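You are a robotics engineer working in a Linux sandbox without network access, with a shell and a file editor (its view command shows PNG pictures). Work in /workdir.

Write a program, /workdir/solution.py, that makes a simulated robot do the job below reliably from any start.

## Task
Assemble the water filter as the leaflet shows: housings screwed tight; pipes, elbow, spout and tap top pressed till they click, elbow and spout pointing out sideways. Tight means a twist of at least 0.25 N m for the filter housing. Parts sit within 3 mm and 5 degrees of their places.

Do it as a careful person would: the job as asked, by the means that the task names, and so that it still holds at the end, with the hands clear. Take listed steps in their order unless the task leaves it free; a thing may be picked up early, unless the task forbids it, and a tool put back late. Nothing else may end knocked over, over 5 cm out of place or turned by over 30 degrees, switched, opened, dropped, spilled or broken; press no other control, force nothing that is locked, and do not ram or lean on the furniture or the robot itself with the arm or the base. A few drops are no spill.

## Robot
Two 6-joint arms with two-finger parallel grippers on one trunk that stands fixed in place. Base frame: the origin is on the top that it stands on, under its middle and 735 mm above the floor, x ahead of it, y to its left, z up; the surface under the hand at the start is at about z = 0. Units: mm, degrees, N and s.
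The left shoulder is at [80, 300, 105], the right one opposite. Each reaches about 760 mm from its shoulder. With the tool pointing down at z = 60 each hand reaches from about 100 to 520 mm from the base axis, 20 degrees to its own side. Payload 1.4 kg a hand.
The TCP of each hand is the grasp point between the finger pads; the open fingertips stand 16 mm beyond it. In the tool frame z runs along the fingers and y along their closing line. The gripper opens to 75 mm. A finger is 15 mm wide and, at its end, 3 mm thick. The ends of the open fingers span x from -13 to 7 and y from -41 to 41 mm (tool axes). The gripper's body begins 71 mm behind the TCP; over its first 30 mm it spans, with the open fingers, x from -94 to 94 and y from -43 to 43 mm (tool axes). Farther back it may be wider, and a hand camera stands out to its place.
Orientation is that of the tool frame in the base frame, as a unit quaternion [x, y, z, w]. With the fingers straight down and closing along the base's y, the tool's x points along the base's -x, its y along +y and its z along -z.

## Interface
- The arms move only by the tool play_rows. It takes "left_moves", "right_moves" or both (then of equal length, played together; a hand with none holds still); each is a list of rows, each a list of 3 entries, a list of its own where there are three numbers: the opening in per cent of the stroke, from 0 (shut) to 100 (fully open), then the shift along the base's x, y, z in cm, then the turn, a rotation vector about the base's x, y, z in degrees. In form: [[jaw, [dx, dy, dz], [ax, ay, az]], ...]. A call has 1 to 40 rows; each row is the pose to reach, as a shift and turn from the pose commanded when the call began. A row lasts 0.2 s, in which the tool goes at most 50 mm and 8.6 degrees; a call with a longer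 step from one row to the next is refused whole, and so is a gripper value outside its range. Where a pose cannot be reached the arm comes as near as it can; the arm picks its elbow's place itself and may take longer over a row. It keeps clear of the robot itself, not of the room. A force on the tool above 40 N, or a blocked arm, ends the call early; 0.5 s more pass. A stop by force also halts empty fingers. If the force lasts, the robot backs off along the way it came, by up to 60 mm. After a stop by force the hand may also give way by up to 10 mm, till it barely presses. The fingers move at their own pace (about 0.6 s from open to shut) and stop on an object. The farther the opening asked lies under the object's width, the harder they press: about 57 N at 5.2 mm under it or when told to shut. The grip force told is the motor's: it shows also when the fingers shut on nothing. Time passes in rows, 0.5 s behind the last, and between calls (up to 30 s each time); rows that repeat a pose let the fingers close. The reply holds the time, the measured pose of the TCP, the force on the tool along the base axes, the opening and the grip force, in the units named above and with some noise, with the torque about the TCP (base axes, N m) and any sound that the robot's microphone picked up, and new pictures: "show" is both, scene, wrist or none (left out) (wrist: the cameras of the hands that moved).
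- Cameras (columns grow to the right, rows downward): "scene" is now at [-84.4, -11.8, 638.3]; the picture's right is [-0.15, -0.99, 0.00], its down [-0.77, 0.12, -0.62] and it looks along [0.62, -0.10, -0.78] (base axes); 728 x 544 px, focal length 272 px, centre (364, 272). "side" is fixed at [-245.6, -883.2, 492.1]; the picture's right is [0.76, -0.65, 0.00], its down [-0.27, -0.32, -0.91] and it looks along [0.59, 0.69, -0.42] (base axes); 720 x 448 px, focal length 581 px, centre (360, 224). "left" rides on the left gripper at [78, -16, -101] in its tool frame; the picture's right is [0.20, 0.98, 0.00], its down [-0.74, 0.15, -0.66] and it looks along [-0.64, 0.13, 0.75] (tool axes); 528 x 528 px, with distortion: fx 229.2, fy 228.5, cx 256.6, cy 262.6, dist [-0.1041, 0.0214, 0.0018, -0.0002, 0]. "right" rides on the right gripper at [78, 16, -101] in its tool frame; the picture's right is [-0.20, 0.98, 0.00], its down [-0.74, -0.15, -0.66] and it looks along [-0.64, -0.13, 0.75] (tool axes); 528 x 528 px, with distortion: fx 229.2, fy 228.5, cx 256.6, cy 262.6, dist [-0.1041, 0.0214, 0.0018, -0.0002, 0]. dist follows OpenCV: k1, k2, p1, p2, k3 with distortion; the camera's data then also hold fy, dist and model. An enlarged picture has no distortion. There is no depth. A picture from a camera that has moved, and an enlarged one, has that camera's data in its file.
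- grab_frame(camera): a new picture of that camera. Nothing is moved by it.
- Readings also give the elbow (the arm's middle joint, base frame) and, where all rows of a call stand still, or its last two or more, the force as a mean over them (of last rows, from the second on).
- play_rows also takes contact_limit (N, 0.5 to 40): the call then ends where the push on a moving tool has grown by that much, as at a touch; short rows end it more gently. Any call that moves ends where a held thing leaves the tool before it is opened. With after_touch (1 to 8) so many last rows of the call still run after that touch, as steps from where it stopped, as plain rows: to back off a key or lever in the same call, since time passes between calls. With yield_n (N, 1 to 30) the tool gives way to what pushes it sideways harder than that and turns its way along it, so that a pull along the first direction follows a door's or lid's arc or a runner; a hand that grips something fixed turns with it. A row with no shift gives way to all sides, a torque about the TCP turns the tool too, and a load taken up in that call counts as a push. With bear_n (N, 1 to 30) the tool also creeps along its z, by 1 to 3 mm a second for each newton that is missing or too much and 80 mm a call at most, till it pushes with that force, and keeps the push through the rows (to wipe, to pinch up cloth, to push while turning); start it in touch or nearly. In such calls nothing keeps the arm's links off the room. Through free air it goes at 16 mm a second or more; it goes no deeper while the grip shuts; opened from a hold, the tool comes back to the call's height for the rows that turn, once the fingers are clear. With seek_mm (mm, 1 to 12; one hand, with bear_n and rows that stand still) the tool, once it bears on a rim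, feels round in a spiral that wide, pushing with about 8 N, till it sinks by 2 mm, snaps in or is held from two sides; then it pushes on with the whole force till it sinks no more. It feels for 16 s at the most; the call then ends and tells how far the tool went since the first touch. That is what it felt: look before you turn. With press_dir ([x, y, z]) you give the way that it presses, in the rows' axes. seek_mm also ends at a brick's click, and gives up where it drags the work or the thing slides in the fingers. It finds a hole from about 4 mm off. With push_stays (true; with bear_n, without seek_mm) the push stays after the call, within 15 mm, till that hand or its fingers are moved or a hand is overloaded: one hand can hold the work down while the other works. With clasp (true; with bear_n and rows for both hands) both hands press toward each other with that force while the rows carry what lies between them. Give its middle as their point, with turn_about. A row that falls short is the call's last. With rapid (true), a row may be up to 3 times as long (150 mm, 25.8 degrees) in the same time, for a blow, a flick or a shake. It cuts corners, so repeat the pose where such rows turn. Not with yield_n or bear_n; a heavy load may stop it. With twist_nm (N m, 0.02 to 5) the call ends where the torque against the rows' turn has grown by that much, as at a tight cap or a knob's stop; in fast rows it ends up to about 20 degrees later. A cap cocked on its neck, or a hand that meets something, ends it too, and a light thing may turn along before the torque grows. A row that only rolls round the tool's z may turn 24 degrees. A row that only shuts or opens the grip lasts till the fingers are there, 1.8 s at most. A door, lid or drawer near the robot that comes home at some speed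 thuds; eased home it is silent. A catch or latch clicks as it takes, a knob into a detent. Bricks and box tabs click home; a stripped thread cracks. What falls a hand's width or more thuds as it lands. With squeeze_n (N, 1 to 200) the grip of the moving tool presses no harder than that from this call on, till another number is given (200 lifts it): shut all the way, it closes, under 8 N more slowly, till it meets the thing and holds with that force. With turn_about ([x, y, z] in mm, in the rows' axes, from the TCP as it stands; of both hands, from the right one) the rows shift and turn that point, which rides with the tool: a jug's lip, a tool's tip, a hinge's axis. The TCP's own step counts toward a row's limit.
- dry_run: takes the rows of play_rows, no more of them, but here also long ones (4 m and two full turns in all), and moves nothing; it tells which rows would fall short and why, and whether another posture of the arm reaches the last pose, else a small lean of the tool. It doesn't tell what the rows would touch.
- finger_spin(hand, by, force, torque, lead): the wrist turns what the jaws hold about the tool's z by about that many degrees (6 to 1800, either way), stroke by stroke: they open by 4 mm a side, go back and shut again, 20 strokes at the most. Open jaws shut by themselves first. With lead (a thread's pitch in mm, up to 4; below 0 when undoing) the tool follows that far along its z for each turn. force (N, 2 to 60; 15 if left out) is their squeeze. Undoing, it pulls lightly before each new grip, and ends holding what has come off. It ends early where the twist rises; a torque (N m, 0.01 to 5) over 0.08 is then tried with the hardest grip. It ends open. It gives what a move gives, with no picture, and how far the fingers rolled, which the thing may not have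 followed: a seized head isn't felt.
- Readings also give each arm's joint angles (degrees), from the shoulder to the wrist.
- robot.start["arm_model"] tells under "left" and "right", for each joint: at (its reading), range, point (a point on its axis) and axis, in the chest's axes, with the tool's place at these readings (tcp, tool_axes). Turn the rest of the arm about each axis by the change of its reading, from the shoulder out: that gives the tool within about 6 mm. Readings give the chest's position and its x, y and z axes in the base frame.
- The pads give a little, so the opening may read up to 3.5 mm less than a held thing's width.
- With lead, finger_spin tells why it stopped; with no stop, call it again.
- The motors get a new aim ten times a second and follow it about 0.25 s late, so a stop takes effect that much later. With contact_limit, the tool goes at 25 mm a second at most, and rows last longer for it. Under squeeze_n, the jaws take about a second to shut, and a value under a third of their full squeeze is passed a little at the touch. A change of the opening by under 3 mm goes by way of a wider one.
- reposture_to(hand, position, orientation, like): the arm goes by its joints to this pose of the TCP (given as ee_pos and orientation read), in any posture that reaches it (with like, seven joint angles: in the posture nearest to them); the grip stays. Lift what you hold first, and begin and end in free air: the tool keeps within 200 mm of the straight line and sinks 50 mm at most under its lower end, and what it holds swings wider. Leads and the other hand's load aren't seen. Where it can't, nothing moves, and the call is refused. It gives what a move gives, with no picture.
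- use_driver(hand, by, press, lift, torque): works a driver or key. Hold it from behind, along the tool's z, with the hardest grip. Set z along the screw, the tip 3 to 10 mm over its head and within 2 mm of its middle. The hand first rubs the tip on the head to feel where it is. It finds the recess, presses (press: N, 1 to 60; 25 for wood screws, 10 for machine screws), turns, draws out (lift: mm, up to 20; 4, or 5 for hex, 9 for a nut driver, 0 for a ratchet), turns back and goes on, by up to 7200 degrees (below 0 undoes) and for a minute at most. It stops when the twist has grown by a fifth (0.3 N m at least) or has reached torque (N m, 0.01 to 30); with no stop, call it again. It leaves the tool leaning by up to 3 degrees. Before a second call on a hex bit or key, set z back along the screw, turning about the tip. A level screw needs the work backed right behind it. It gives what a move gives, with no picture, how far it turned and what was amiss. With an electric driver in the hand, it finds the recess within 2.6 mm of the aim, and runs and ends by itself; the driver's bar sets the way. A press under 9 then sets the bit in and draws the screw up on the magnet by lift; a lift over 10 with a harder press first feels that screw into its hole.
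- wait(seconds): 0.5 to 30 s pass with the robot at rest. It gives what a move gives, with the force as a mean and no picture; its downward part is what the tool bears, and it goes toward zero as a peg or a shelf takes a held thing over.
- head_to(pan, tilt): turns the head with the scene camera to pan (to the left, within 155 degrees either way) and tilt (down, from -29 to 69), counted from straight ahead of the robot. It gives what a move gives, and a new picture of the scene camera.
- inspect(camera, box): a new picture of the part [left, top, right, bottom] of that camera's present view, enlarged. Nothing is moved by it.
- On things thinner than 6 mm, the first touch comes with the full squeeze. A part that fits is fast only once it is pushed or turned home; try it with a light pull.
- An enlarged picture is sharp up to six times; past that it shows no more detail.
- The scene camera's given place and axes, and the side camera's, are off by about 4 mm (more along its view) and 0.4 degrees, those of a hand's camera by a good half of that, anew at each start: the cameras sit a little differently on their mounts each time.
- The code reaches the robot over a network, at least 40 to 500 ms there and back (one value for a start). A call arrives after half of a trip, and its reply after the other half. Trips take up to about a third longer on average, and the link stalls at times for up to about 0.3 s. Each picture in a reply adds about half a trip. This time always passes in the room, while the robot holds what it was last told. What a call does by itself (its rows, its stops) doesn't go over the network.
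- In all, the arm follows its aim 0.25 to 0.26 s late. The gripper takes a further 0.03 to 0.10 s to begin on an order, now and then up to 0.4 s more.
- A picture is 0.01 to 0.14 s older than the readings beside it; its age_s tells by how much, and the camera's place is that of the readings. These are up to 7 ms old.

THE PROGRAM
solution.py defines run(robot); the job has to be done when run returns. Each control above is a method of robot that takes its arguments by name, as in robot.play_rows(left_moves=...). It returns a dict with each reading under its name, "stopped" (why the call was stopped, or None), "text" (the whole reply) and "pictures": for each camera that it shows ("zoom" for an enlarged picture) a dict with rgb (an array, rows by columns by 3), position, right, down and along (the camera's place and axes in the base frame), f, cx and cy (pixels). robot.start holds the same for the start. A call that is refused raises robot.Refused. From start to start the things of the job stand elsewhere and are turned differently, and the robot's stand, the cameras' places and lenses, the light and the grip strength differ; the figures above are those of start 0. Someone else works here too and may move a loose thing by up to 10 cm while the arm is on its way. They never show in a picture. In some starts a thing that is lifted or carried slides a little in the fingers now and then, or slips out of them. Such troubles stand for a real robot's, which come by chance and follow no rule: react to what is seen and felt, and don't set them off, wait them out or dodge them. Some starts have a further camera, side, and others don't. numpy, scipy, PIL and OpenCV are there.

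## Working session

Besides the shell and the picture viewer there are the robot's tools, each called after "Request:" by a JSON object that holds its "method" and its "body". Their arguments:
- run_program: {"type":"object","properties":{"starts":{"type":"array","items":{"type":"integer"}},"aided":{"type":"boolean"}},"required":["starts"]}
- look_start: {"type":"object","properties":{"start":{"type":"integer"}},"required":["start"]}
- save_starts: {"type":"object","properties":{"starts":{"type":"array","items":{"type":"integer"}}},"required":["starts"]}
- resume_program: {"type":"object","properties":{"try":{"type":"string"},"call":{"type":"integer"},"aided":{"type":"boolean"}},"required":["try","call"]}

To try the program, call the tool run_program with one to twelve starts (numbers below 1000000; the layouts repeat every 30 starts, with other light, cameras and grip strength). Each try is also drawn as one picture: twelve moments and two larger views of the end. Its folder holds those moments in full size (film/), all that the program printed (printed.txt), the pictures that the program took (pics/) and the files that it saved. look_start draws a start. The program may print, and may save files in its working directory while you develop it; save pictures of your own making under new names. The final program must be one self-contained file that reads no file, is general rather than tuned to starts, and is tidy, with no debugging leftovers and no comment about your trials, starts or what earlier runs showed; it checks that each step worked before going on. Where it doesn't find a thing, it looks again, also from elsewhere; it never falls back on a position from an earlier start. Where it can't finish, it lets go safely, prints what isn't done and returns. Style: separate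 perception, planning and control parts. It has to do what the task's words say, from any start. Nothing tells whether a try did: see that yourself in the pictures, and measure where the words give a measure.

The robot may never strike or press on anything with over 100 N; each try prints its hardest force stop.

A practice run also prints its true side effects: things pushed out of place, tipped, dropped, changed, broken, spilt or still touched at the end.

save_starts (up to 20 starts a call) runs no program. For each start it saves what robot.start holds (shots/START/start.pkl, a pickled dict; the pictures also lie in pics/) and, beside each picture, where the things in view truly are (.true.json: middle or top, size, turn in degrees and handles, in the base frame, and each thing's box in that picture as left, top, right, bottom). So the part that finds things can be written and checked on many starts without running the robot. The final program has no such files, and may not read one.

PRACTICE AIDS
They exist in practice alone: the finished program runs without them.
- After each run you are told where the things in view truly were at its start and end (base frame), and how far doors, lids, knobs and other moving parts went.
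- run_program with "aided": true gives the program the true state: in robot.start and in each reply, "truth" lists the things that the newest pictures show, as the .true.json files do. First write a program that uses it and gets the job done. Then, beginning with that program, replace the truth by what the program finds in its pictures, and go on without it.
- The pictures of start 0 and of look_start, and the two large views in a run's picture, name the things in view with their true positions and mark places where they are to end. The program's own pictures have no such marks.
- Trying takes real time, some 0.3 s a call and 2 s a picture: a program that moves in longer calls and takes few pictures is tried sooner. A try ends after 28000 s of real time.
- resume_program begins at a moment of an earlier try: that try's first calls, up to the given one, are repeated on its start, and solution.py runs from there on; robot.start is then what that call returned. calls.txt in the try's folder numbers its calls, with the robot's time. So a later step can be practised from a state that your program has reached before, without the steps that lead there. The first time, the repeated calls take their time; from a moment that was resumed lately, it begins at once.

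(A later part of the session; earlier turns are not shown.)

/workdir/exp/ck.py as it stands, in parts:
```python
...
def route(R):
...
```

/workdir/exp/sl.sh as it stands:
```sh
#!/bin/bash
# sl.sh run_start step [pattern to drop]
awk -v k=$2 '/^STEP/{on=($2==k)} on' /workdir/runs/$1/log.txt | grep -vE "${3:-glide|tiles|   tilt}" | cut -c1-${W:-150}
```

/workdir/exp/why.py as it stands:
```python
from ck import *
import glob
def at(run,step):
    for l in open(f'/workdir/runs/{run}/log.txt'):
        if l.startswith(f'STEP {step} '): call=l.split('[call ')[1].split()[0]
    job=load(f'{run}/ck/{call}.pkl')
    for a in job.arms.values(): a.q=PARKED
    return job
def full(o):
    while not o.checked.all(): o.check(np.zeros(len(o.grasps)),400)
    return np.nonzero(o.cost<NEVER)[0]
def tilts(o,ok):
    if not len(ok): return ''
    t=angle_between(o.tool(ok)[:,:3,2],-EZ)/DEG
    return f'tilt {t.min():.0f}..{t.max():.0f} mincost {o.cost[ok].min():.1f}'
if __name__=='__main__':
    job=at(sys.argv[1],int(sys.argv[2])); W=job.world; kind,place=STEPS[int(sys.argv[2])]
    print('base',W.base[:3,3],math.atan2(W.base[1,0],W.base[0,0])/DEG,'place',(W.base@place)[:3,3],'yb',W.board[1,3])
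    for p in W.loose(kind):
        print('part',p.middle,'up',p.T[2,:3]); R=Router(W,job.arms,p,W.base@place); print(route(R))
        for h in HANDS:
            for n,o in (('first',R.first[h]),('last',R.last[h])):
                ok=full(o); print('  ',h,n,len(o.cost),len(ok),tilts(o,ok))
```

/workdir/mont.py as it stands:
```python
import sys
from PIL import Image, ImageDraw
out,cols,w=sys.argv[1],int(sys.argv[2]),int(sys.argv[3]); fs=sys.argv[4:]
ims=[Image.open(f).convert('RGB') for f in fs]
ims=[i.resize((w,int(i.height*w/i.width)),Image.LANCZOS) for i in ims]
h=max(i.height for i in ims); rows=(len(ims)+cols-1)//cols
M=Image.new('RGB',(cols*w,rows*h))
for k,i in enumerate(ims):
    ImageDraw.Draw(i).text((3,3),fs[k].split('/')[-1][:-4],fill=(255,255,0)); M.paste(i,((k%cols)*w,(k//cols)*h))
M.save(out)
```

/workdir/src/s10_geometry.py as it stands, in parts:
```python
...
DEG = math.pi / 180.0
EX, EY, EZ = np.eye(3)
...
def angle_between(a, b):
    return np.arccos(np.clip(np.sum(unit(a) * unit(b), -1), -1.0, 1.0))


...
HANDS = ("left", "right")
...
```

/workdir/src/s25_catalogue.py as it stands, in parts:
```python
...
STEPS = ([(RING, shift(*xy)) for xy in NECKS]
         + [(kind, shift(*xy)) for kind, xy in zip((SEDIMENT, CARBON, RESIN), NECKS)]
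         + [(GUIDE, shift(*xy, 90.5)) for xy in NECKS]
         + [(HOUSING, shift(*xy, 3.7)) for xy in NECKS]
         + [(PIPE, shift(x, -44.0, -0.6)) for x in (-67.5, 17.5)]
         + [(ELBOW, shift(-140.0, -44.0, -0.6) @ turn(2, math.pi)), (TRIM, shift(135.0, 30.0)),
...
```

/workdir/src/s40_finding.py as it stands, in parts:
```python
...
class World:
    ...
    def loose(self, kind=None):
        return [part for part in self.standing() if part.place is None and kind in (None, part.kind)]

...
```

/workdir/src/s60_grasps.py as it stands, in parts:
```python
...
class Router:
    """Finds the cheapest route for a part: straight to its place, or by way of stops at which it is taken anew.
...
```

View /workdir/v/m.png

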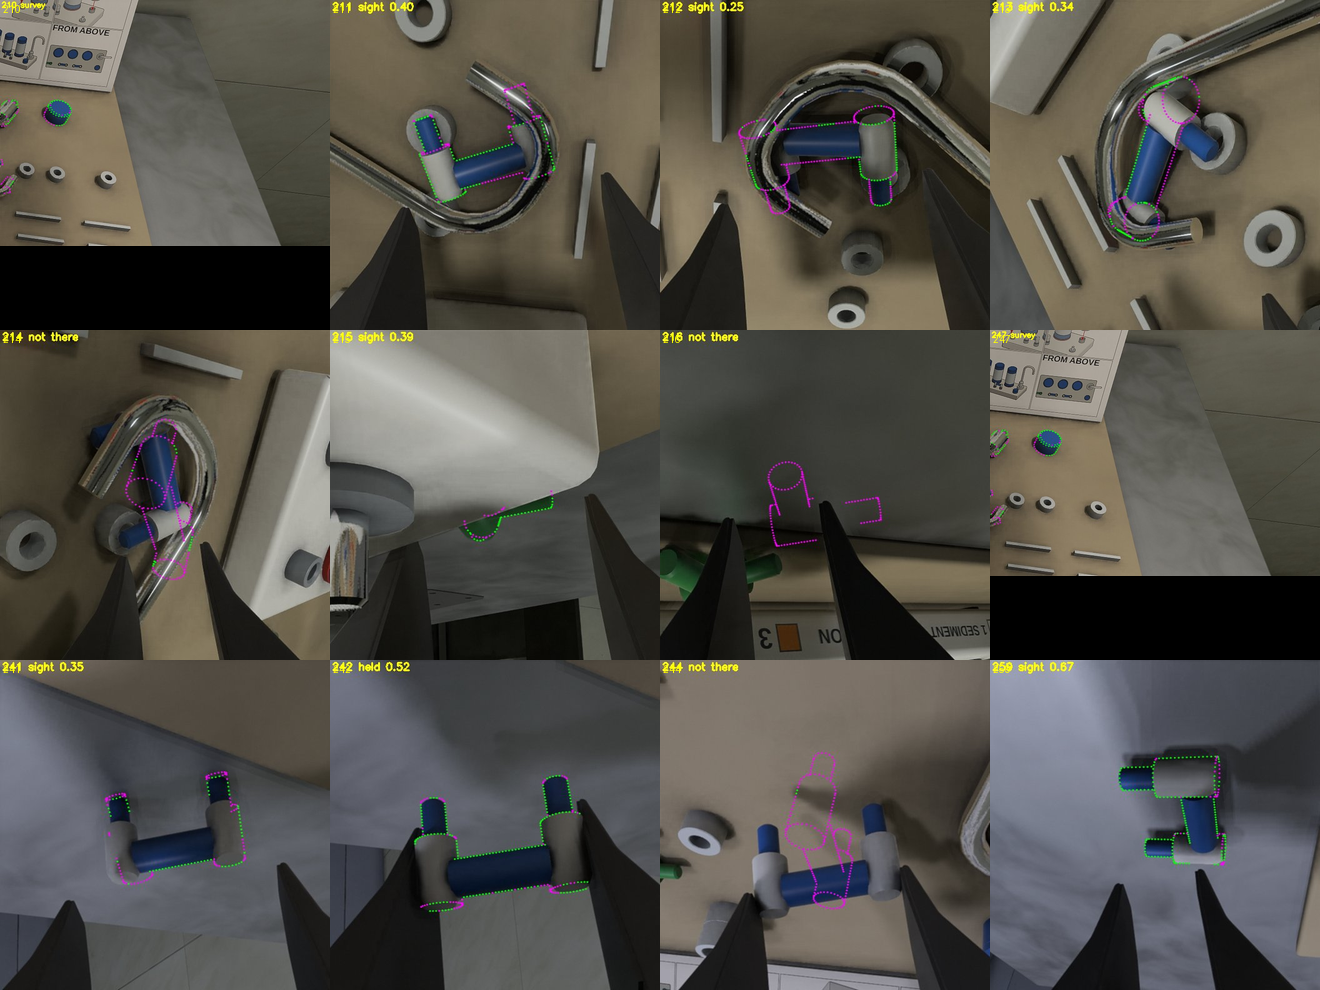

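```bash
cd /workdir/exp; cat plan2.py | head -60; W=125 ./sl.sh 015_start0 14 'glide|tiles|   sight|survey|  at |push|entered|down' | sed 's/\[call.* t \([0-9]*\).*/t\1/' | sed -n 24,50p
```

```text
"""closed-loop planning with noise on synthetic layouts: plan2.py step first count"""
from ck import *
K={k.name:k for k,_ in STEPS}
class A:
    def __init__(s,h): s.hand,s.q=h,PARKED
    def kinematics(s): return Kinematics(s.hand,np.eye(4),np.zeros(6))
def world(s):
    board,B,parts=pickle.load(open(f'/workdir/exp/world{s}.pkl','rb')); W=World(board); W.parts=[Part(K[n],T) for n,T in parts]; W.set_base(B); return W
def on_floor(W,kind,R,xy):
    T=set_on_floor(kind,pose(R[:3,:3])@pose(position=-kind.shape.middle)); m=np.r_[xy,0.]
    return lifted(T,np.r_[xy,W.floor(m)])
def free(W,kind,T,without=(),gap=2.):
    P=apply(T,kind.hull); ob=Obstacles([s for s in W.obstacles(without).solids if s not in W.floors])
    return ob.gaps(P).min()>gap and np.ptp(W.floor(P))==0 and W.on_table(P).all()
def synth(seed,step):
    rng=np.random.default_rng(seed); W=world(seed%10); yb=W.board[1,3]; parts=W.parts; W.parts=[]
    if seed>=10:
        W.base=None
        while True:
            B=shift(rng.uniform(245,545),yb+rng.uniform(-80,100),48.7)@turn(2,rng.uniform(0,2*math.pi) if rng.random()<.6 else rng.choice([0,math.pi])+rng.normal()*.2)
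            P=apply(B,np.array(list(itertools.product(np.linspace(-165,165,12),np.linspace(-70,70,6),(-25,0)))))
            if W.obstacles().gaps(P).min()>4: break
        W.set_base(B)
    todo=[k for k,_ in STEPS[step:]]
    for k,pl in STEPS[:step]:
        p=Part(k,W.base@pl); p.place=pl; W.parts.append(p)
    for k in todo:
        old=[p for p in parts if p.kind is k]
        if seed<10 and old: parts.remove(old[0]); W.parts.append(old[0]); continue
        for _ in range(999):
            left=k in (SEDIMENT,CARBON,RESIN,GUIDE,HOUSING)
            xy=np.array([rng.uniform(135,545),yb+(rng.uniform(-30,500) if left else rng.uniform(-510,30))])
            rests=k.rests[:2] if k is ELBOW else k.rests
            T=on_floor(W,k,turn(2,rng.uniform(0,6.28))@rests[rng.integers(len(rests))],xy)
            if free(W,k,T): W.parts.append(Part(k,T)); break
    return W,rng
def simulate(W,rng,step,verbose=False):
    arms={h:A(h) for h in HANDS}; kind,place=STEPS[step]; d=''; last=None
    for n in range(9):
        choices=[(p,W.base@place) for p in W.loose(kind)]
        routes=[(p,Router(W,arms,p,g).best()) for p,g in choices]; routes=[r for r in routes if r[1] is not None]
        if not routes:
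            for p,g in choices:
                for b in blockers(W,arms,p,g):
                    leg=Router(W,arms,b,None).best()
                    if leg is not None: routes=[(b,leg)]; d+='B:'+b.kind.name[:4]; break
                if routes: break
        if not routes:
            p=choices[0][0]
            return False,d+(' Xroute' if Router(W,arms,p,W.base@place).can_take() else ' Xtake')+f' {p.middle.round()} up{p.T[2,:3].round(1)} yb{W.board[1,3]:.0f}'
        p,leg=min(routes,key=lambda r:r[1].cost)
        if last is not None and p.kind is kind and leg.cost>last.cost-2: W.shunned.append(last.target@last.T)
        if verbose and p.kind is kind: print(route(Router(W,arms,p,W.base@place)))
        tl=lambda T:angle_between((T@leg.T)[:3,2],-EZ)/DEG
        d+=f" {leg.hand[0].upper()}{leg.cost:.0f}({tl(leg.source):.0f}>{tl(leg.target):.0f}{'S'*leg.seated})"
        if leg.final: return True,d
        last=leg if p.kind is kind else None
        if leg.seated: p.T=leg.target@turn(2,rng.normal()*3*DEG); p.T=W.settled(p)
        else:
            m=apply(leg.target,p.kind.shape.middle)
   held 0.60 [1.48 -0.12 0.43] [-0.80 0.81 1.47] #175
  onward 17.56 stop [315.1 -6.90 25.9] [-0.15 0.97 -0.18]
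   held 0.61 [0.19 -0.32 -0.29] [0.22 0.08 0.35] #176
  leg right 17.70 stop tilt 9 > 9 w 33.40 at [325.2 10.6 18.4] t1386
   look prior 0.78 78.29 ((0.79 80.62) (0.40 15.42))
   tilt 0.70 0.08
   part moved [1.25 1.86 0.27] 2.17
   gripped 32.30 of 33.40
   held 0.64 [0.11 -0.12 -1.21] [-5.04 0.57 0.69] #178
  onward 27.34 stop [185.4 -423.1 9.27] [-0.01 1.00 -0.06]
   held 0.54 [0.74 -0.03 -0.76] [0.32 -0.24 -0.32] #179
  leg right 17.38 stop tilt 9 > 9 w 33.40 at [173.9 -439.6 6.44] t1426
   look prior 0.79 80.16 ((0.79 79.84) (0.41 17.46))
   tilt 0.70 0.09
   part moved [-1.49 -0.69 0.16] 1.33
   gripped 31.90 of 33.40
   held 0.52 [0.51 0.26 -2.08] [-1.41 0.29 0.34] #181
  onward 14.91 stop [270.6 38.4 19.2] [-0.08 1.00 0.00]
   held 0.64 [-0.65 -0.65 1.01] [-1.51 0.47 0.28] #182
  leg right 18.86 stop tilt 16 > 16 w 33.40 at [249.9 39.9 18.4] t1464
   look prior 0.75 69.25 ((0.75 69.66) (0.39 14.17))
   tilt 0.70 0.14
   part moved [-0.26 0.30 0.30] 1.67
   gripped 6.40 of 7.70
   held 0.63 [0.12 -0.50 -0.44] [0.37 -0.80 0.39] #184
  onward 15.67 stop [414.2 3.57 19.2] [-0.08 1.00 0.00]
   held 0.64 [-0.46 0.22 -0.11] [0.37 0.21 0.33] #185
```

```bash
cd /workdir/exp; cat > q1.py <<'E'
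from why2 import *
job=at('015_start0',14); W=job.world; kind,place=STEPS[14]
print('base',W.base[:3,3],math.atan2(W.base[1,0],W.base[0,0])/DEG,'place',(W.base@place)[:3,3])
p=W.loose(kind)[0]
t=time.time(); R=Router(W,job.arms,p,W.base@place); print(route(R), time.time()-t)
for h in HANDS:
    o=R.last[h]; ok=full(o); print(h,len(o.cost),len(ok),tilts(o,ok))
    g=o.grasps; z=g.T[o.ids[ok]][:,:3,2]; print(np.unique(np.c_[g.width[o.ids[ok]].round(),(np.arctan2(z[:,1],z[:,0])/DEG/45).round()*45,(angle_between(z,-EZ)/DEG/15).round()*15],axis=0).tolist())
E
sed -i '1i import time' q1.py; python3 q1.py
```

```text
base [ 310.9 -148.7   46.1] 165.39385993957507 place [ 457.5 -141.4   49.4]
31.6
  right w33 gc2.1 z[0.  0.7 0.7]: tilt45 c0.9 at[ 372. -328.   19.] up[-0.1 -1.   0. ] > tilt34 c2.4 at[249.  51.  49.] up[-0.  -0.2 -1. ]
  left w14 gc2.0 z[ 0.4 -0.6  0.7]: tilt45 c0.0 at[255.  48.  48.] up[ 0.  0. -1.] > tilt32 c1.5 at[355. 327.  30.] up[-0.2  0.9 -0.3]
  left w33 gc2.1 z[ 0.  -0.9 -0.4]: tilt23 c0.4 at[356. 330.  19.] up[-0.1  1.   0. ] > tilt67 c6.2 at[ 457. -141.   49.] up[0. 0. 1.]S 2.9718174934387207
left 42 8 tilt 38..68 mincost 3.4
[[14.0, -45.0, 30.0], [14.0, -45.0, 45.0], [14.0, -45.0, 60.0], [33.0, -90.0, 60.0]]
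right 91 10 tilt 9..68 mincost 0.8
[[14.0, -45.0, 30.0], [14.0, -45.0, 45.0], [14.0, -45.0, 60.0], [14.0, -0.0, 15.0]]
```

```bash
cd /workdir; cat src/s30_vision.py | sed -n 1,300p
```

```text
from s25_catalogue import *  #DEV

# ======================================================================================
# PERCEPTION, LOW LEVEL: pictures, their edges and colours, and fitting shapes to them.
# ======================================================================================

BINS = 8


def ramp(value, low, high):
    return np.clip((value - low) / (high - low), 0.0, 1.0)


class View:
    """One picture with its camera. T (camera to world) may be replaced by a better estimate."""

    def __init__(self, picture, white=(1.0, 1.0, 1.0)):
        self.rgb = np.ascontiguousarray(picture["rgb"])
        u, _, vt = np.linalg.svd(np.stack([picture["right"], picture["down"], picture["along"]], 1))
        self.told = pose(u @ vt, picture["position"])
        self.T = self.told.copy()
        self.f = np.array([picture["f"], picture.get("fy", picture["f"])], float)
        self.centre = np.array([picture["cx"], picture["cy"]], float) - 0.5
        self.dist = np.asarray(picture.get("dist", np.zeros(5)), float)
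        self.size = np.array(self.rgb.shape[1::-1])
        self.white = np.asarray(white, np.float32)
        self.screens, self.blur = [], 1.0
        self._made = {}

    @property
    def eye(self):
        return self.T[:3, 3]

    def halved(self):
        """The same view with half as many pixels each way."""
        half = copy.copy(self)
        half.size, half.f, half.centre, half._made = self.size // 2, self.f / 2, (self.centre - 0.5) / 2, {}
        half.rgb = cv2.resize(self.rgb[:half.size[1] * 2, :half.size[0] * 2], tuple(half.size.tolist()),
                              interpolation=cv2.INTER_AREA)
        half.blur = 0.6
        return half

    def project(self, points):
        c = (points - self.T[:3, 3]) @ self.T[:3, :3]
        p = c[..., :2] / np.maximum(c[..., 2:], 1e-3)
        if self.dist.any():
            p = np.clip(p, -50.0, 50.0)
            k1, k2, p1, p2, _ = self.dist
            x, y = p[..., 0], p[..., 1]
            r2 = x * x + y * y
            scale = 1 + r2 * (k1 + k2 * r2)
            p = np.stack([x * scale + 2 * p1 * x * y + p2 * (r2 + 2 * x * x),
                          y * scale + 2 * p2 * x * y + p1 * (r2 + 2 * y * y)], -1)
        return p * self.f + self.centre

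    def rays(self, pixels):
        p = (np.asarray(pixels, float).reshape(-1, 2) - self.centre) / self.f
        if self.dist.any():
            p = cv2.undistortPoints(p[:, None], np.eye(3), self.dist)[:, 0]
        return unit(np.c_[p, np.ones(len(p))]) @ self.T[:3, :3].T

    def on_plane(self, pixels, height):
        rays = self.rays(pixels)
        return self.eye + rays * ((height - self.eye[2]) / np.minimum(rays[:, 2], -1e-3))[:, None]

    def pixel_size(self, point):
        """Millimetres per pixel at a point."""
        return max((point - self.eye) @ self.T[:3, 2], 20.0) / self.f[0]

    def table_scale(self):
        """Millimetres per pixel where the middle of the picture meets the table."""
        return min(self.pixel_size(self.on_plane(self.size / 2, 0.0)[0]), 1500.0 / self.f[0])

    def inside(self, pixels, border=2):
        return ((pixels > border) & (pixels < self.size - 1 - border)).all(-1)

    def hidden(self, points, screens=()):
        """Which points are behind the robot (self.screens) or behind further solids."""
        out = np.zeros(len(points), bool)
        for screen in list(self.screens) + list(screens):
            out |= screen.hide(points, self.eye)
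        return out

    def covered(self, solids, grow=2):
        """The mask of the pixels in which solids appear."""
        mask = np.zeros(self.rgb.shape[:2], np.uint8)
        for hull in (hull for solid in solids for hull in solid.hulls()):
            if ((hull - self.eye) @ self.T[:3, 2]).min() > 5.0:
                cv2.fillConvexPoly(mask, cv2.convexHull(self.project(hull).clip(-9e3, 9e3).round().astype(np.int32)), 1)
        return cv2.dilate(mask, np.ones((2 * grow + 1,) * 2, np.uint8)) > 0

    def made(self, key, make):
        if key not in self._made:
            self._made[key] = make()
        return self._made[key]

    def release(self, name):
        self._made = {key: value for key, value in self._made.items() if key[0] != name}

    def colours(self):
        return self.made("colours", lambda: cv2.GaussianBlur(self.rgb.astype(np.float32), (0, 0), self.blur) / self.white)

    def gradients(self):
        def make():
            colours = self.colours()
            scale = 0.125 / math.sqrt(3) / (cv2.blur(colours, (7, 7)) + 14.0)
            vivid = (2.0 * np.eye(3) - 1.0 / 3.0).astype(np.float32)
            return tuple(cv2.transform(cv2.Sobel(colours, cv2.CV_32F, dx, 1 - dx) * scale, vivid) for dx in (1, 0))
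        return self.made("gradients", make)

    def tint(self, tint):
        return tint_likeness(self.colours(), tint)

    def edge_maps(self, spread):
        """For each direction of the normal, how strong an edge lies within spread pixels."""
        def crests():
            gx, gy = self.gradients()
            xx, yy, xy = (cv2.GaussianBlur(cv2.transform(p, np.ones((1, 3), np.float32)), (0, 0), 1.0)
                          for p in (gx * gx, gy * gy, gx * gy))
            size, twice = cv2.cartToPolar(xx - yy, 2 * xy)
            strength = np.sqrt(size)
            nx, ny = cv2.polarToCart(np.full_like(twice, 1.5), twice / 2)
            x, y = np.meshgrid(*(np.arange(n, dtype=np.float32) for n in self.size))
            beside = np.maximum(*(cv2.remap(strength, x + s * nx, y + s * ny, cv2.INTER_LINEAR) for s in (1, -1)))
            return np.where(strength >= beside, saturate(strength), 0.0).astype(np.float32), twice

        def make():
            strength, twice = crests()
            disc = cv2.getStructuringElement(cv2.MORPH_ELLIPSE, (2 * spread + 1,) * 2)
            maps = np.empty((BINS,) + strength.shape, np.uint8)
            for k in range(BINS):
                match = strength * ramp(np.cos(twice - np.float32(2 * math.pi * k / BINS)), 0.55, 0.88)
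                maps[k] = cv2.blur(cv2.dilate((255 * match).astype(np.uint8), disc), (spread + 1 | 1,) * 2)
            return maps
        return self.made(("edges", spread), make)


def saturate(strength):
    """Edge contrast (log brightness per pixel) as a share from 0 to 1."""
    square = np.maximum(strength - 0.004, 0.0) ** 2
    return square / (square + 0.016 ** 2)


def tint_likeness(colours, tint):
    """How well white-balanced colours (..., 3) suit a tint, from 0 to 1."""
    r, g, b = (colours[..., k] + 4.0 for k in range(3))
    if tint == RED:
        return ramp(r / np.maximum(g, b), 1.45, 2.0) * ramp(g / b, 1.75, 1.4)
    if tint == GREEN:
        return ramp(g / np.maximum(r, b), 1.15, 1.45)
    if tint == BLUE:
        return ramp(b / r, 1.35, 1.9) * ramp(b / g, 1.1, 1.3)
    if tint == ORANGE:
        return ramp(r / g, 1.35, 1.6) * ramp(g / b, 1.4, 1.8)
    if tint in (ANY, CHROME):
        return np.ones_like(r)
    neutral = ramp(r / b, 1.42, 1.22) * ramp(b / r, 1.6, 1.3) * ramp(g / np.maximum(r, b), 1.25, 1.1)
    if tint == WHITE:
        return neutral * ramp(g, 35.0, 70.0)
    if tint == BLACK:
        return neutral * ramp(g, 95.0, 60.0)
    return neutral


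def sample(image, pixels):
    pixels = pixels.astype(np.float32)
    return cv2.remap(image, pixels[..., 0], pixels[..., 1], cv2.INTER_LINEAR, borderMode=cv2.BORDER_REPLICATE)


class Outline:
    """The visible edge points of a shape in a view; with screens None, also those hidden or out of the picture."""

    def __init__(self, view, shape, T, screens=(), spacing=5.0):
        size = view.pixel_size(apply(T, shape.middle))
        step = 2.0 ** (round(2 * math.log2(np.clip(spacing * size, 0.7, 8.0))) / 2)
        local, tangents, outward, tints, bounds = shape.outline(apply(inverse(T), view.eye), step)
        points, R = apply(T, local), T[:3, :3]
        around = view.project(points[:, None] + 0.1 * np.r_[np.zeros((1, 3)), np.eye(3)])
        pixels, slopes = around[:, 0], (around[:, 1:] - around[:, :1]) / 0.1
        along = np.einsum("nk,nkj->nj", tangents @ R.T, slopes)
        normals = unit(np.c_[along[:, 1], -along[:, 0]])
        pull = np.einsum("nkj,nj->nk", slopes, normals)
        flip = np.where(np.sum(pull * (outward @ R.T), 1) < 0, -1.0, 1.0)[:, None]
        weights = np.clip(norm(along) * size, 0.15, 1.0)
        keep = (points - view.eye) @ view.T[:3, 2] > 10.0
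        if screens is not None:
            keep &= view.inside(pixels)
            keep[keep] = ~view.hidden(points[keep] + 1.5 * unit(view.eye - points[keep]), screens)
        self.view, self.size, self.step = view, size, step
        self.share = weights[keep].sum() / max(weights.sum(), 1e-6)
        self.local, self.points, self.pixels = local[keep], points[keep], pixels[keep]
        self.normals, self.pull = (normals * flip)[keep], (pull * flip)[keep]
        shaded = (tints == WHITE) & (norm(points - view.eye) < 140.0)
        self.tints, self.bounds, self.weights = np.where(shaded, NEUTRAL, tints)[keep], bounds[keep], weights[keep]

    def __len__(self):
        return len(self.pixels)

    def edges(self, span):
        """Edge crests along each normal within span pixels: offsets and how far they can be trusted."""
        shiny = (self.tints == CHROME) & self.bounds
        beyond = 3 + round(2.5 / self.size) if shiny.any() else 0
        steps, count = np.arange(-span - 1, span + 2 + beyond), 2 * span + 1
        pixels = self.pixels[:, None] + steps[:, None] * self.normals[:, None]
        gx, gy = (sample(g, pixels) for g in self.view.gradients())
        nx, ny = (self.normals[:, k, None, None].astype(np.float32) for k in (0, 1))
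        across, along = norm(gx * nx + gy * ny), norm(gx * ny - gy * nx)
        before, here, after = (across[:, k:k + count] for k in range(3))
        crest = (here > before) & (here >= after)
        offsets = steps[1:count + 1] + crest * (after - before) / np.maximum(2 * (2 * here - before - after), 1e-9)
        trust = crest * saturate(here) * ramp(along[:, 1:count + 1] / (here + 1e-9), 0.9, 0.4)
        if beyond:
            # Chrome is full of mirrored edges: its true border has a calm background beside it.
            unrest = np.max([across[shiny, k:k + count] for k in range(4, beyond + 3)], 0)
            trust[shiny] *= 0.15 + 0.85 * ramp(unrest / (here[shiny] + 0.01), 1.1, 0.45)
        tints = set(self.tints.tolist()) - {ANY, CHROME}
        if tints:
            colours = sample(self.view.colours(), pixels[:, 1:count + 1] - 2.0 * self.normals[:, None])
            for tint in tints:
                rows = self.tints == tint
                trust[rows] *= 0.15 + 0.85 * tint_likeness(colours[rows], tint)
        return offsets, trust

    def support(self, slack=1.5):
        """For each point, how well an edge of the picture runs through it."""
        if not len(self):
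            return np.zeros(0)
        offsets, trust = self.edges(int(2 * slack) + 1)
        return (trust * np.exp(-0.5 * (offsets / slack) ** 2)).max(1)

    def lengths(self):
        """The length (mm) that each point stands for; inner edges count for less."""
        return self.weights * np.where(self.bounds, 1.0, 0.6) * self.step

    def rate(self, support):
        """From the support of each point (..., n) to a share. The weakest third of the outline, by place
        or by direction, counts extra, so that a mere pair of straight lines does not pass for a part."""
        lengths, offsets = self.lengths(), self.pixels - self.pixels.mean(0)
        axis = np.linalg.eigh(offsets.T @ offsets)[1][:, 1]
        along = offsets @ axis
        place = np.minimum(3 * (along - along.min()) / (np.ptp(along) + 1e-6), 2).astype(int)
        way = np.round(np.arctan2(self.normals @ axis, self.normals @ (-axis[1], axis[0])) / math.pi * 3).astype(int) % 3
        groups = np.c_[np.ones(len(self)), np.eye(3)[place], np.eye(3)[way]] * lengths[:, None]
        groups = groups[:, groups.sum(0) > 0.07 * lengths.sum()]
        shares = support @ (groups / (groups.sum(0) + 0.5)).astype(np.float32)
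        return (0.6 * shares[..., 0] + 0.4 * shares.min(-1)) * lengths.sum() / (lengths.sum() + 8.0)

    def tally(self, slack=1.5):
        """The length (mm) of the outline that lies on edges, and its whole visible length."""
        if len(self) < 4:
            return np.zeros(2)
        return np.array([self.rate(self.support(slack)), 1.0]) * self.lengths().sum()

    def search(self, shifts, maps):
        """The score on a view's edge maps for each shift (pixels) of the whole outline."""
        if len(self) < 4:
            return np.zeros(len(shifts))
        bins = np.round(np.arctan2(self.normals[:, 1], self.normals[:, 0]) / math.pi * BINS).astype(np.int32) % BINS
        width, height = self.view.size
        x, y = (np.round(self.pixels[:, k]).astype(np.int32) + np.round(shifts[:, k, None]).astype(np.int32)
                for k in (0, 1))
        found = maps.reshape(-1)[(bins * height + y.clip(0, height - 1)) * width + x.clip(0, width - 1)]
        found[(x < 0) | (x >= width) | (y < 0) | (y >= height)] = 60
        return self.rate(found) / 255


def information(shift_mm, turn_deg, axes=np.eye(3)):
    """Inverse covariance of a pose step from standard deviations along and about the given axes."""
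    out = np.zeros((6, 6))
    out[:3, :3] = axes @ np.diag(np.broadcast_to(shift_mm, 3).astype(float) ** -2) @ axes.T
    out[3:, 3:] = axes @ np.diag((np.broadcast_to(turn_deg, 3) * DEG) ** -2) @ axes.T
    return out


def fit_pose(T, outlines_at, expected, firmness, widths=(6.0, 3.0, 1.5, 1.0)):
    """Moves the pose T till the outlines that it gives lie on edges, held toward the expected pose.
    Returns the pose and the information that the pictures gave."""
    gained = np.zeros((6, 6))
    for width in widths:
        terms = []
        for outline in outlines_at(T):
            if len(outline) > 3:
                slopes = np.c_[outline.pull, np.cross(outline.points - T[:3, 3], outline.pull)]
                terms.append((slopes, outline.weights) + outline.edges(int(2.5 * width) + 2))
        if not terms:
            break
        slopes, weights, offsets, trust = (np.concatenate(v) for v in zip(*terms))
        rows, columns = np.nonzero(trust > 0.02)
        offsets, trust = offsets[rows, columns], trust[rows, columns]
        step, away = np.zeros(6), difference(T, expected)
        for sigma in width * np.array([1.0, 1.0, 0.8, 0.8, 0.65, 0.65]):
            belief = trust * np.exp(-0.5 * ((offsets - (slopes @ step)[rows]) / sigma) ** 2)
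            total = np.bincount(rows, belief, len(slopes))
            aim = np.bincount(rows, belief * offsets, len(slopes)) / (total + 1e-9)
            weighted = slopes.T * (weights * total / (total + 0.15) / (2.0 * sigma) ** 2)
            gained = weighted @ slopes
            step = np.linalg.solve(gained + firmness, weighted @ aim - firmness @ away)
        T = nudged(T, step)
    return T, gained
```

```bash
cd /workdir; python3 - <<'E'
import re,glob,collections
import numpy as np
good=collections.defaultdict(list); bad=collections.defaultdict(list); held=collections.defaultdict(list)
for f in sorted(glob.glob('runs/015_start*/log.txt')):
    kind=None; last=None; run=f.split('start')[1].split('/')[0]
    for l in open(f):
        if l.startswith('STEP'): kind=l.split()[2]
        m=re.match(r'   look prior (\S+) (\S+) \((.*)\)',l)
        if m:
            c=[(float(m[1]),float(m[2]))]+[(float(a),float(b)) for a,b in re.findall(r'\((\S+) (\S+)\)',m[3])]
            cur=max(c,key=lambda e:e[1]); last=None
        if l.startswith('   sight') : s=float(l.split()[1]); n=l.split()[-1]
        if l.startswith('   part moved'):
            if last and 0: bad[kind].append(last)
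            last=(cur[0],round(cur[1]),s,run+n)
        m=re.match(r'   gripped (\S+) of (\S+)',l)
        if m and last:
            (good if -4.5<float(m[1])-float(m[2])<3 else bad)[kind].append(last); last=None
        if l.startswith(' TROUBLE') and last: bad[kind].append(last); last=None
        if l.startswith('   held'): held[kind].append(float(l.split()[1]))
for k in good:
    print(k,len(good[k]),'lowest',sorted(good[k])[:5],'median',np.median([g[0] for g in good[k]]),'held pct',np.percentile(held[k],[0,3,10,50]).round(2))
    print('    bad',sorted(bad[k])[:14])
E
```

```text
seal 38 lowest [(0.6, 90, 0.74, '15#15'), (0.68, 112, 0.69, '1#50'), (0.7, 122, 0.74, '15#28'), (0.73, 180, 0.68, '4#32'), (0.83, 168, 0.64, '1#42')] median 0.865 held pct [0.49 0.54 0.62 0.7 ]
    bad [(0.84, 199, 0.67, '5#30')]
white 12 lowest [(0.47, 56, 0.38, '4#40'), (0.5, 63, 0.5, '17#39'), (0.56, 73, 0.69, '15#61'), (0.57, 85, 0.58, '5#47'), (0.59, 86, 0.61, '8#53')] median 0.6499999999999999 held pct [0.33 0.36 0.46 0.62]
    bad [(0.41, 31, 0.47, '15#52')]
black 12 lowest [(0.73, 139, 0.73, '0#53'), (0.74, 130, 0.74, '5#55'), (0.77, 135, 0.76, '9#53'), (0.81, 148, 0.67, '2#58'), (0.81, 149, 0.81, '4#48')] median 0.815 held pct [0.51 0.52 0.55 0.71]
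    bad [(0.61, 103, 0.42, '6#55'), (0.86, 173, 0.87, '3#47')]
orange 12 lowest [(0.6, 94, 0.6, '6#72'), (0.64, 98, 0.59, '17#55'), (0.7, 117, 0.68, '3#63'), (0.71, 129, 0.71, '1#76'), (0.72, 130, 0.72, '15#77')] median 0.815 held pct [0.4  0.4  0.48 0.58]
    bad [(0.86, 145, 0.75, '4#56')]
top 40 lowest [(0.59, 58, 0.61, '1#114'), (0.6, 49, 0.51, '4#103'), (0.62, 54, 0.41, '8#97'), (0.62, 54, 0.54, '8#100'), (0.64, 53, 0.6, '17#69')] median 0.77 held pct [0.48 0.53 0.58 0.68]
    bad [(0.43, 26, 0.36, '6#147'), (0.45, 30, 0.37, '6#156'), (0.46, 25, 0.32, '7#99'), (0.46, 25, 0.34, '7#108'), (0.46, 29, 0.34, '6#129'), (0.48, 36, 0.36, '6#204'), (0.48, 36, 0.69, '6#110'), (0.49, 35, 0.36, '6#181'), (0.49, 38, 0.38, '6#138'), (0.57, 32, 0.64, '6#120'), (0.71, 73, 0.61, '6#166'), (0.71, 83, 0.7, '15#164'), (0.71, 84, 0.69, '15#109'), (0.73, 82, 0.69, '5#169')]
housing 41 lowest [(0.35, 32, 0.35, '6#299'), (0.35, 38, 0.36, '5#178'), (0.37, 49, 0.41, '0#128'), (0.38, 54, 0.43, '9#116'), (0.39, 48, 0.39, '2#118')] median 0.46 held pct [0.08 0.16 0.32 0.41]
    bad []
link 37 lowest [(0.42, 15, 0.35, '17#241'), (0.49, 29, 0.36, '2#133'), (0.54, 51, 0.51, '0#152'), (0.56, 45, 0.48, '17#256'), (0.58, 59, 0.47, '6#381')] median 0.68 held pct [0.23 0.32 0.43 0.56]
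    bad []
elbow 43 lowest [(0.56, 32, 0.6, '17#276'), (0.57, 33, 0.45, '2#187'), (0.57, 35, 0.44, '17#279'), (0.59, 37, 0.5, '4#196'), (0.6, 40, 0.52, '8#194')] median 0.73 held pct [0.15 0.23 0.3  0.53]
    bad [(0.41, 7, 0.32, '1#252'), (0.42, 19, 0.39, '3#171'), (0.44, 8, 0.32, '1#261'), (0.47, 26, 0.42, '3#144'), (0.63, 40, 0.47, '8#197'), (0.67, 43, 0.45, '2#226'), (0.71, 48, 0.57, '17#333'), (0.76, 73, 0.71, '6#391')]
trim 13 lowest [(0.61, 64, 0.64, '5#320'), (0.63, 53, 0.56, '8#258'), (0.65, 82, 0.59, '9#157'), (0.67, 88, 0.61, '6#493'), (0.68, 88, 0.63, '8#231')] median 0.71 held pct [0.06 0.47 0.53 0.64]
    bad [(0.4, 14, 0.38, '7#317'), (0.52, 50, 0.44, '15#263'), (0.54, 54, 0.46, '15#326'), (0.58, 58, 0.48, '15#308'), (0.59, 64, 0.43, '15#281'), (0.6, 68, 0.59, '15#290'), (0.61, 74, 0.52, '15#272'), (0.63, 80, 0.59, '15#317'), (0.64, 81, 0.61, '15#335'), (0.66, 64, 0.61, '8#249'), (0.71, 90, 0.73, '15#299')]
spout 15 lowest [(0.32, 8, 0.44, '1#306'), (0.44, 54, 0.42, '9#180'), (0.46, 61, 0.45, '7#424'), (0.46, 62, 0.51, '7#382'), (0.48, 86, 0.48, '0#309')] median 0.51 held pct [0.36 0.38 0.41 0.47]
    bad [(0.45, 61, 0.45, '8#280'), (0.46, 92, 0.44, '0#242'), (0.53, 131, 0.52, '5#328'), (0.54, 68, 0.54, '0#251'), (0.55, 123, 0.55, '7#385')]
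tap 12 lowest [(0.39, 15, 0.4, '5#348'), (0.66, 75, 0.63, '1#335'), (0.72, 89, 0.61, '5#368'), (0.75, 78, 0.44, '15#354'), (0.77, 99, 0.75, '0#317')] median 0.795 held pct [0.33 0.36 0.4  0.55]
    bad [(0.8, 101, 0.62, '7#482'), (0.82, 107, 0.62, '7#464'), (0.83, 105, 0.58, '7#473')]
```

```bash
cd /workdir; for s in 0 1 2 3 4 5 6 7 8 9 15 17; do echo -n "s$s: "; grep -E "^STEP|^END" runs/015_start$s/log.txt | sed 's/.* t \([0-9]*\) .*/\1/' | awk 'NR==1{printf "[%d] ",$1} NR>1{printf "%4d",$1-p} {p=$1} END{print "  =",p}'; done; F='glide|tiles|   tilt|survey'; W=125 exp/sl.sh 015_start5 11 "$F" | sed 's/\[call.* t \([0-9]*\).*/t\1/' | head -24; python3 -c "
import json,glob
for f in sorted(glob.glob('runs/015_start5/pics/000_*.json')): print(f)" ; sed -n 1,12p runs/015_start5/log.txt | cut -c1-420
```

```text
s0: [13]  103  32  33  77  30  49  75  66  72 248 194 184  40  37 544  46 315  56  = 2214
s1: [244]   63  42  68  34  36  35  29  29  69 189 177 187 152 305 345  30 138  43  = 2215
s2: [15]   95  51  74  36  32  34  28  28  33 173 180 207  35 238 422  41  38  52  = 1812
s3: [16]  117  33  39  42  64  30  30  37  46 188 184 208  44 128 531  34  81  42  = 1894
s4: [15]  114  39  45  44  32  86 141  51 231 204 222 269  47  48 227 307 341  61  = 2524
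s5: [46]   56  29  69  32  30  29  37  25 192 180 208 531  30  32  90  35  95 147  = 1893
s6: [161]   31  34  31  33  56  30  65 283 176 207 279 456  51  53 322 333  = 2601
s7: [13]  104  31  45  87  29  48  31  32 268 172 176 192  57  31 191 113 256 253  = 2129
s8: [14]   96  52  62  78  33  36  41  34  67 190 200 210  47  47 479  97 155  63  = 2001
s9: [16]  120  40  39  93  41  42  37  68  38 217 214 226  46  50  90  44 139  58  = 1618
s15: [16]  170  46 103  82  40  38 281  51  38 303 250 278  40  43 119 217  63 116  = 2294
s17: [15]   98  32  32  35  32  32  80  30 305 183 171 281  84 345 403 205  = 2363
STEP 11 housing t933
  search [500.0 280.4 26.6] missing (housing) #208 t944
  search [389.1 545.3 24.0] missing (housing) #209 t948
  search [146.1 722.0 12.0] missing (housing) #210 t954
  search [211.9 -319.1 12.4] missing (housing) #211 t969
  search [140.5 -93.6 13.0] missing (housing) #212 t971
  search [591.7 731.7 12.8] missing (housing) #213 t986
  search [614.2 503.5 24.0] missing (housing) #214 t989
  search [450.9 -138.6 24.0] missing (housing) #215 t1005
  search [233.3 302.5 28.3] missing (housing) #216 t1017
  search [103.1 492.3 12.0] missing (housing) #217 t1031
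  search [602.5 -323.9 12.0] missing (housing) #218 t1047
  search [398.6 -379.7 12.0] missing (housing) #219 t1052
  search [461.6 75.2 24.8] missing (housing) #220 t1065
  search [378.0 768.3 12.9] missing (housing) #221 t1072
  search [85.5 101.3 12.0] missing (housing) #222 t1078
  search [280.3 501.0 24.0] missing (housing) #223 t1094
  search [299.7 -52.5 24.0] missing (housing) #224 t1108
  search [173.0 757.4 12.0] missing (housing) #225 t1122
  search [462.4 338.4 27.2] missing (housing) #226 t1126
  search [615.2 519.9 24.0] missing (housing) #227 t1143
  search [90.8 494.9 12.0] missing (housing) #228 t1150
  search [628.8 -316.9 12.0] missing (housing) #229 t1162
  search [500.0 280.4 26.6] missing (housing) #238 t1178
runs/015_start5/pics/000_left.json
runs/015_start5/pics/000_right.json
runs/015_start5/pics/000_scene.json
runs/015_start5/pics/000_side.json
   tiles #1
survey (hous[470,315,73]0.52 oran[383,549,61]0.83 seal[270,-21,22]0.86 seal[270,-192,22]0.84 seal[270,-107,22]0.84 elbo[393,-43,18]0.67 link[459,87,29]0.71 link[174,47,17]0.54 tap[469,-147,22]0.63 whit[501,589,62]0.84 blac[357,675,50]0.76 spou[181,168,18]0.42 trim[380,-283,5]0.80 top[505,481,23]0.76 top[186,300,11]0.66 top[213,664,12]0.69 hous[430,632,73]0.58) missing (housing)
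   sight 0.78 chi 3 [1.11 -10.2 -3.51] [-1.67 0.23 0.65] #9
   sight 0.73 chi 2 [1.69 5.97 2.56] [0.48 -0.70 0.87] #10
 TROUBLE there is no free way for the left arm [call 18 t 46 cpu 22 mem 313]
STEP 0 seal ring [call 18 t 46 cpu 22 mem 313]
   sight 0.78 chi 1 [-2.61 2.29 -2.17] [-0.11 0.48 0.03] #11
   sight 0.77 chi 3 [1.71 -1.10 0.19] [0.09 -0.14 0.10] #12
   sight 0.76 chi 0 [0.29 -0.18 0.06] [-0.03 0.03 0.08] #13
  leg left 2.63 final tilt 0 > 0 w 59.00 at [269.6 -21.5 21.7] [call 25 t 72 cpu 24 mem 313]
   look prior 0.88 235.91 ((0.88 238.99))
   tilt 5.00 0.27
```

```bash
cd /workdir; python3 mont.py v/m.png 3 440 runs/015_start5/dbg/{001,210,217,225,228,223}.jpg
```

```text
(no output)
```

View /workdir/v/m.png

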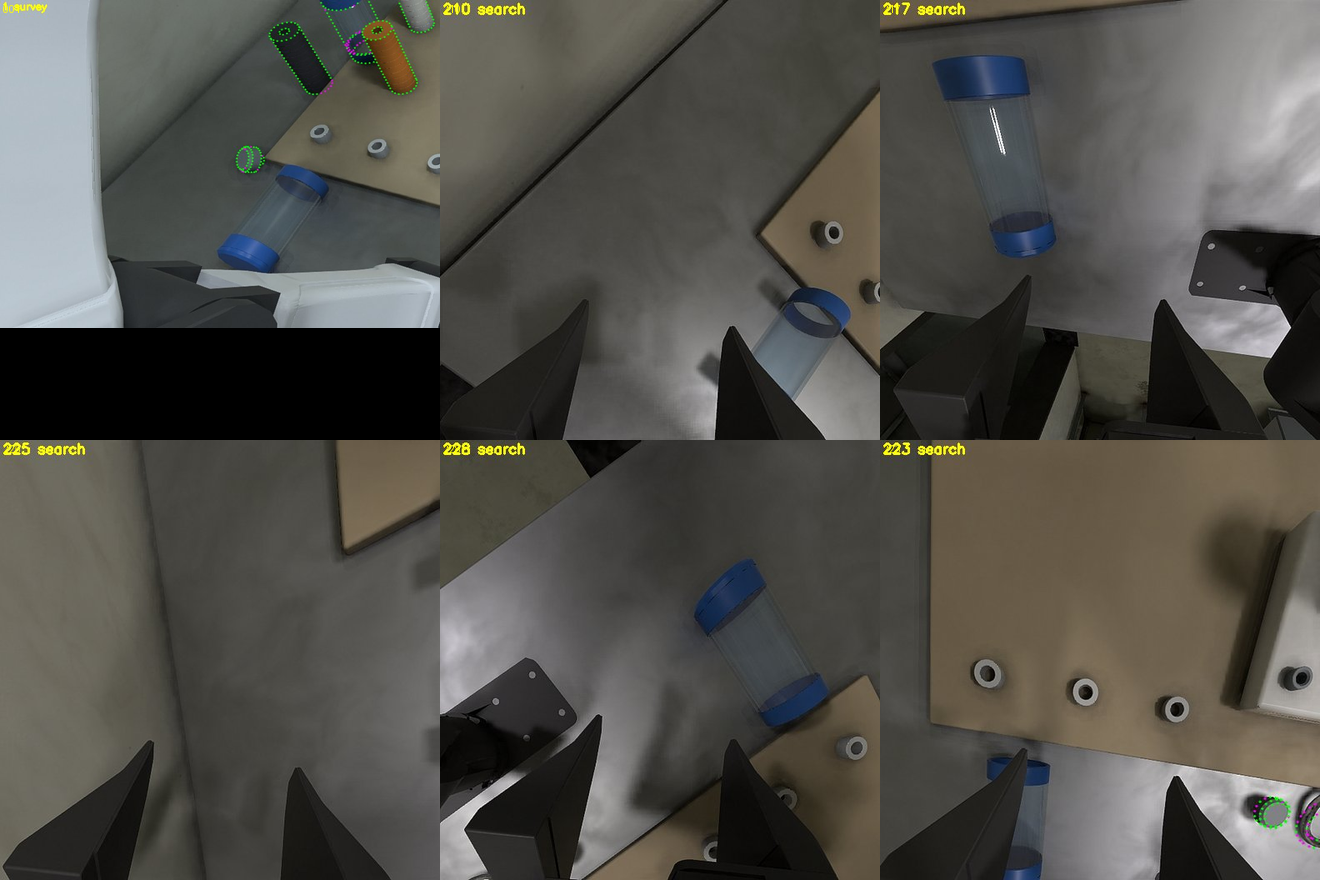

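```bash
cd /workdir; cat build.py; cat exp/surv2.py | head -50; cat exp/dev.py | head -40; sed -n 1,220p src/s20_shapes.py | grep -nE "^def |^class |    def |clear"
```

```text
"""python3 build.py dev|final : writes solution.py"""
import sys,glob,re
dev=sys.argv[1]=='dev'; out=[]
for f in sorted(glob.glob('/workdir/src/s[0-9]*.py')):
    lines=open(f).read().split('\n')
    lines=[l for l in lines if not re.match(r'from s\d+_\w+ import \*',l)]
    if dev: lines=[("import sys; sys.path.insert(0,'/workdir/src'); "+l) if l.startswith('from devlog') else l for l in lines]
    else: lines=[l for l in lines if not l.rstrip().endswith('#DEV')]
    out.append('\n'.join(lines).strip('\n'))
text='\n\n\n'.join(out)+'\n'
if dev:
    text="import os\nfor _k in ('OMP','OPENBLAS'): os.environ[_k+'_NUM_THREADS']='1'\n"+text+"cv2.setNumThreads(1)\n"
    for extra in sys.argv[2:]: text+='\n'+open(extra).read()
compile(text,'solution.py','exec'); open('/workdir/solution.py','w').write(text); print(len(text.split('\n')),'lines')
from surv import *
NAMES={'seal ring':'red seal ring','top guide':'grey top guide','housing':'filter housing','link pipe':'blue link pipe','trim ring':'chrome trim ring'}
def picture(views,W,out):
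    ims=[draw(v,[Outline(v,p.kind.shape,p.T,W.screens([p]),6) for p in W.parts]) for v in views]
    sheet([ims[i] for i in (1,3,5,7,0,2,4,6)],out,4,500)
if __name__=='__main__':
  for s in map(int,sys.argv[1:]):
    wide,views,W,rough,corr=prepare(s); W.set_base(find_base(wide,views,W)); F=Finder(views,W); tr=truth(s); line=[]; t00=time.time()
    want=missing_parts(W); F.add_missing()
    for kind,n in want.items():
        got=W.loose(kind); cand=[t for t in tr if t['name']==NAMES.get(kind.name,kind.name)]
        o=[]
        for p in got:
            if cand:
                t=min(cand,key=lambda t:norm(p.middle-t['centre'])); tl=angle_between(p.T[:3,2],EZ)/DEG
                dt=min(abs(tl-t['tilt']),abs(180-tl-t['tilt'])) if kind is not PIPE and len(kind.twins)>1 else abs(tl-t['tilt'])
                o.append(f"{p.share:.2f}/{norm(p.middle-t['centre']):.0f}"+(f"/t{dt:.0f}" if dt>8 else ''))
            else: o.append(f"{p.share:.2f}")
        line.append(f"{kind.name.split()[0][:5]}[{' '.join(o+['MISS']*(n-len(got)))}]")
    print(s,' '.join(line),f'{time.time()-t00:.0f}s',flush=True)
    picture(views,W,f'v/s{s}.png'); pickle.dump((W.board,W.base,[(p.kind.name,p.T) for p in W.parts]),open(f'exp/world{s}.pkl','wb'))
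import sys; sys.path.insert(0,'/workdir/src')
import json, pickle, glob
from s30_vision import *
from PIL import Image
def load(f):
    d=json.load(open(f.replace('.png','.json'))); d['rgb']=np.array(Image.open(f).convert('RGB')); return View(d)
def draw(view,outlines,scale=1,box=None,img=None):
    im=cv2.resize(view.rgb,None,fx=scale,fy=scale,interpolation=cv2.INTER_CUBIC) if img is None else img
    for o in outlines:
        s=o.support()
        for p,v in zip(o.pixels,s):
            cv2.circle(im,tuple(np.round(((p+.5)*scale-.5)*8).astype(int).tolist()),8,(0,255,0) if v>.4 else (255,0,255),-1,cv2.LINE_AA,3)
    if box is not None:
        b=(np.array(box)*scale).astype(int).clip(0); im=im[b[1]:b[3],b[0]:b[2]]
    return im
def sheet(ims,out,cols,w):
    ims=[cv2.resize(i,(w,max(1,int(i.shape[0]*w/i.shape[1]))),interpolation=cv2.INTER_AREA if i.shape[1]>w else cv2.INTER_CUBIC) for i in ims]
    h=max(i.shape[0] for i in ims); M=np.zeros((h*((len(ims)+cols-1)//cols),w*cols,3),np.uint8)
    for k,i in enumerate(ims): M[(k//cols)*h:(k//cols)*h+i.shape[0],(k%cols)*w:(k%cols+1)*w]=i
    Image.fromarray(M).save(out)
10:def circle(axes, count):
16:def rod(a, b, radius, tint, end_radius=None, bore=0.0, rims=(1, 1), bores=(1, 1), clear=False):
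20:                tint=tint, rims=rims, bores=bores if bore else (0, 0), clear=clear)
23:class Rods:
26:    def __init__(self, a, b, radius, bore):
32:    def of(solids):
35:    def moved(self, T):
38:    def grown(self, margin):
41:    def subset(self, keep):
44:    def hide(self, points, eye):
61:    def distance(self, points):
72:    def hulls(self):
77:    def bounds(self):
82:class Block:
85:    def __init__(self, corners, planes=None):
93:    def box(low, high):
96:    def moved(self, T):
100:    def hide(self, points, eye):
105:    def distance(self, points):
108:    def hulls(self):
111:    def bounds(self):
115:class Obstacles:
118:    def __init__(self, solids):
122:    def gaps(self, points, radii=0.0, far=25.0):
139:def thinned(points, spacing):
148:class Shape:
151:    def __init__(self, solids, lines=(), blocks=()):
155:        solid = ~get("clear")
166:    def samples(self, step):
196:    def outline(self, eye, step):
```

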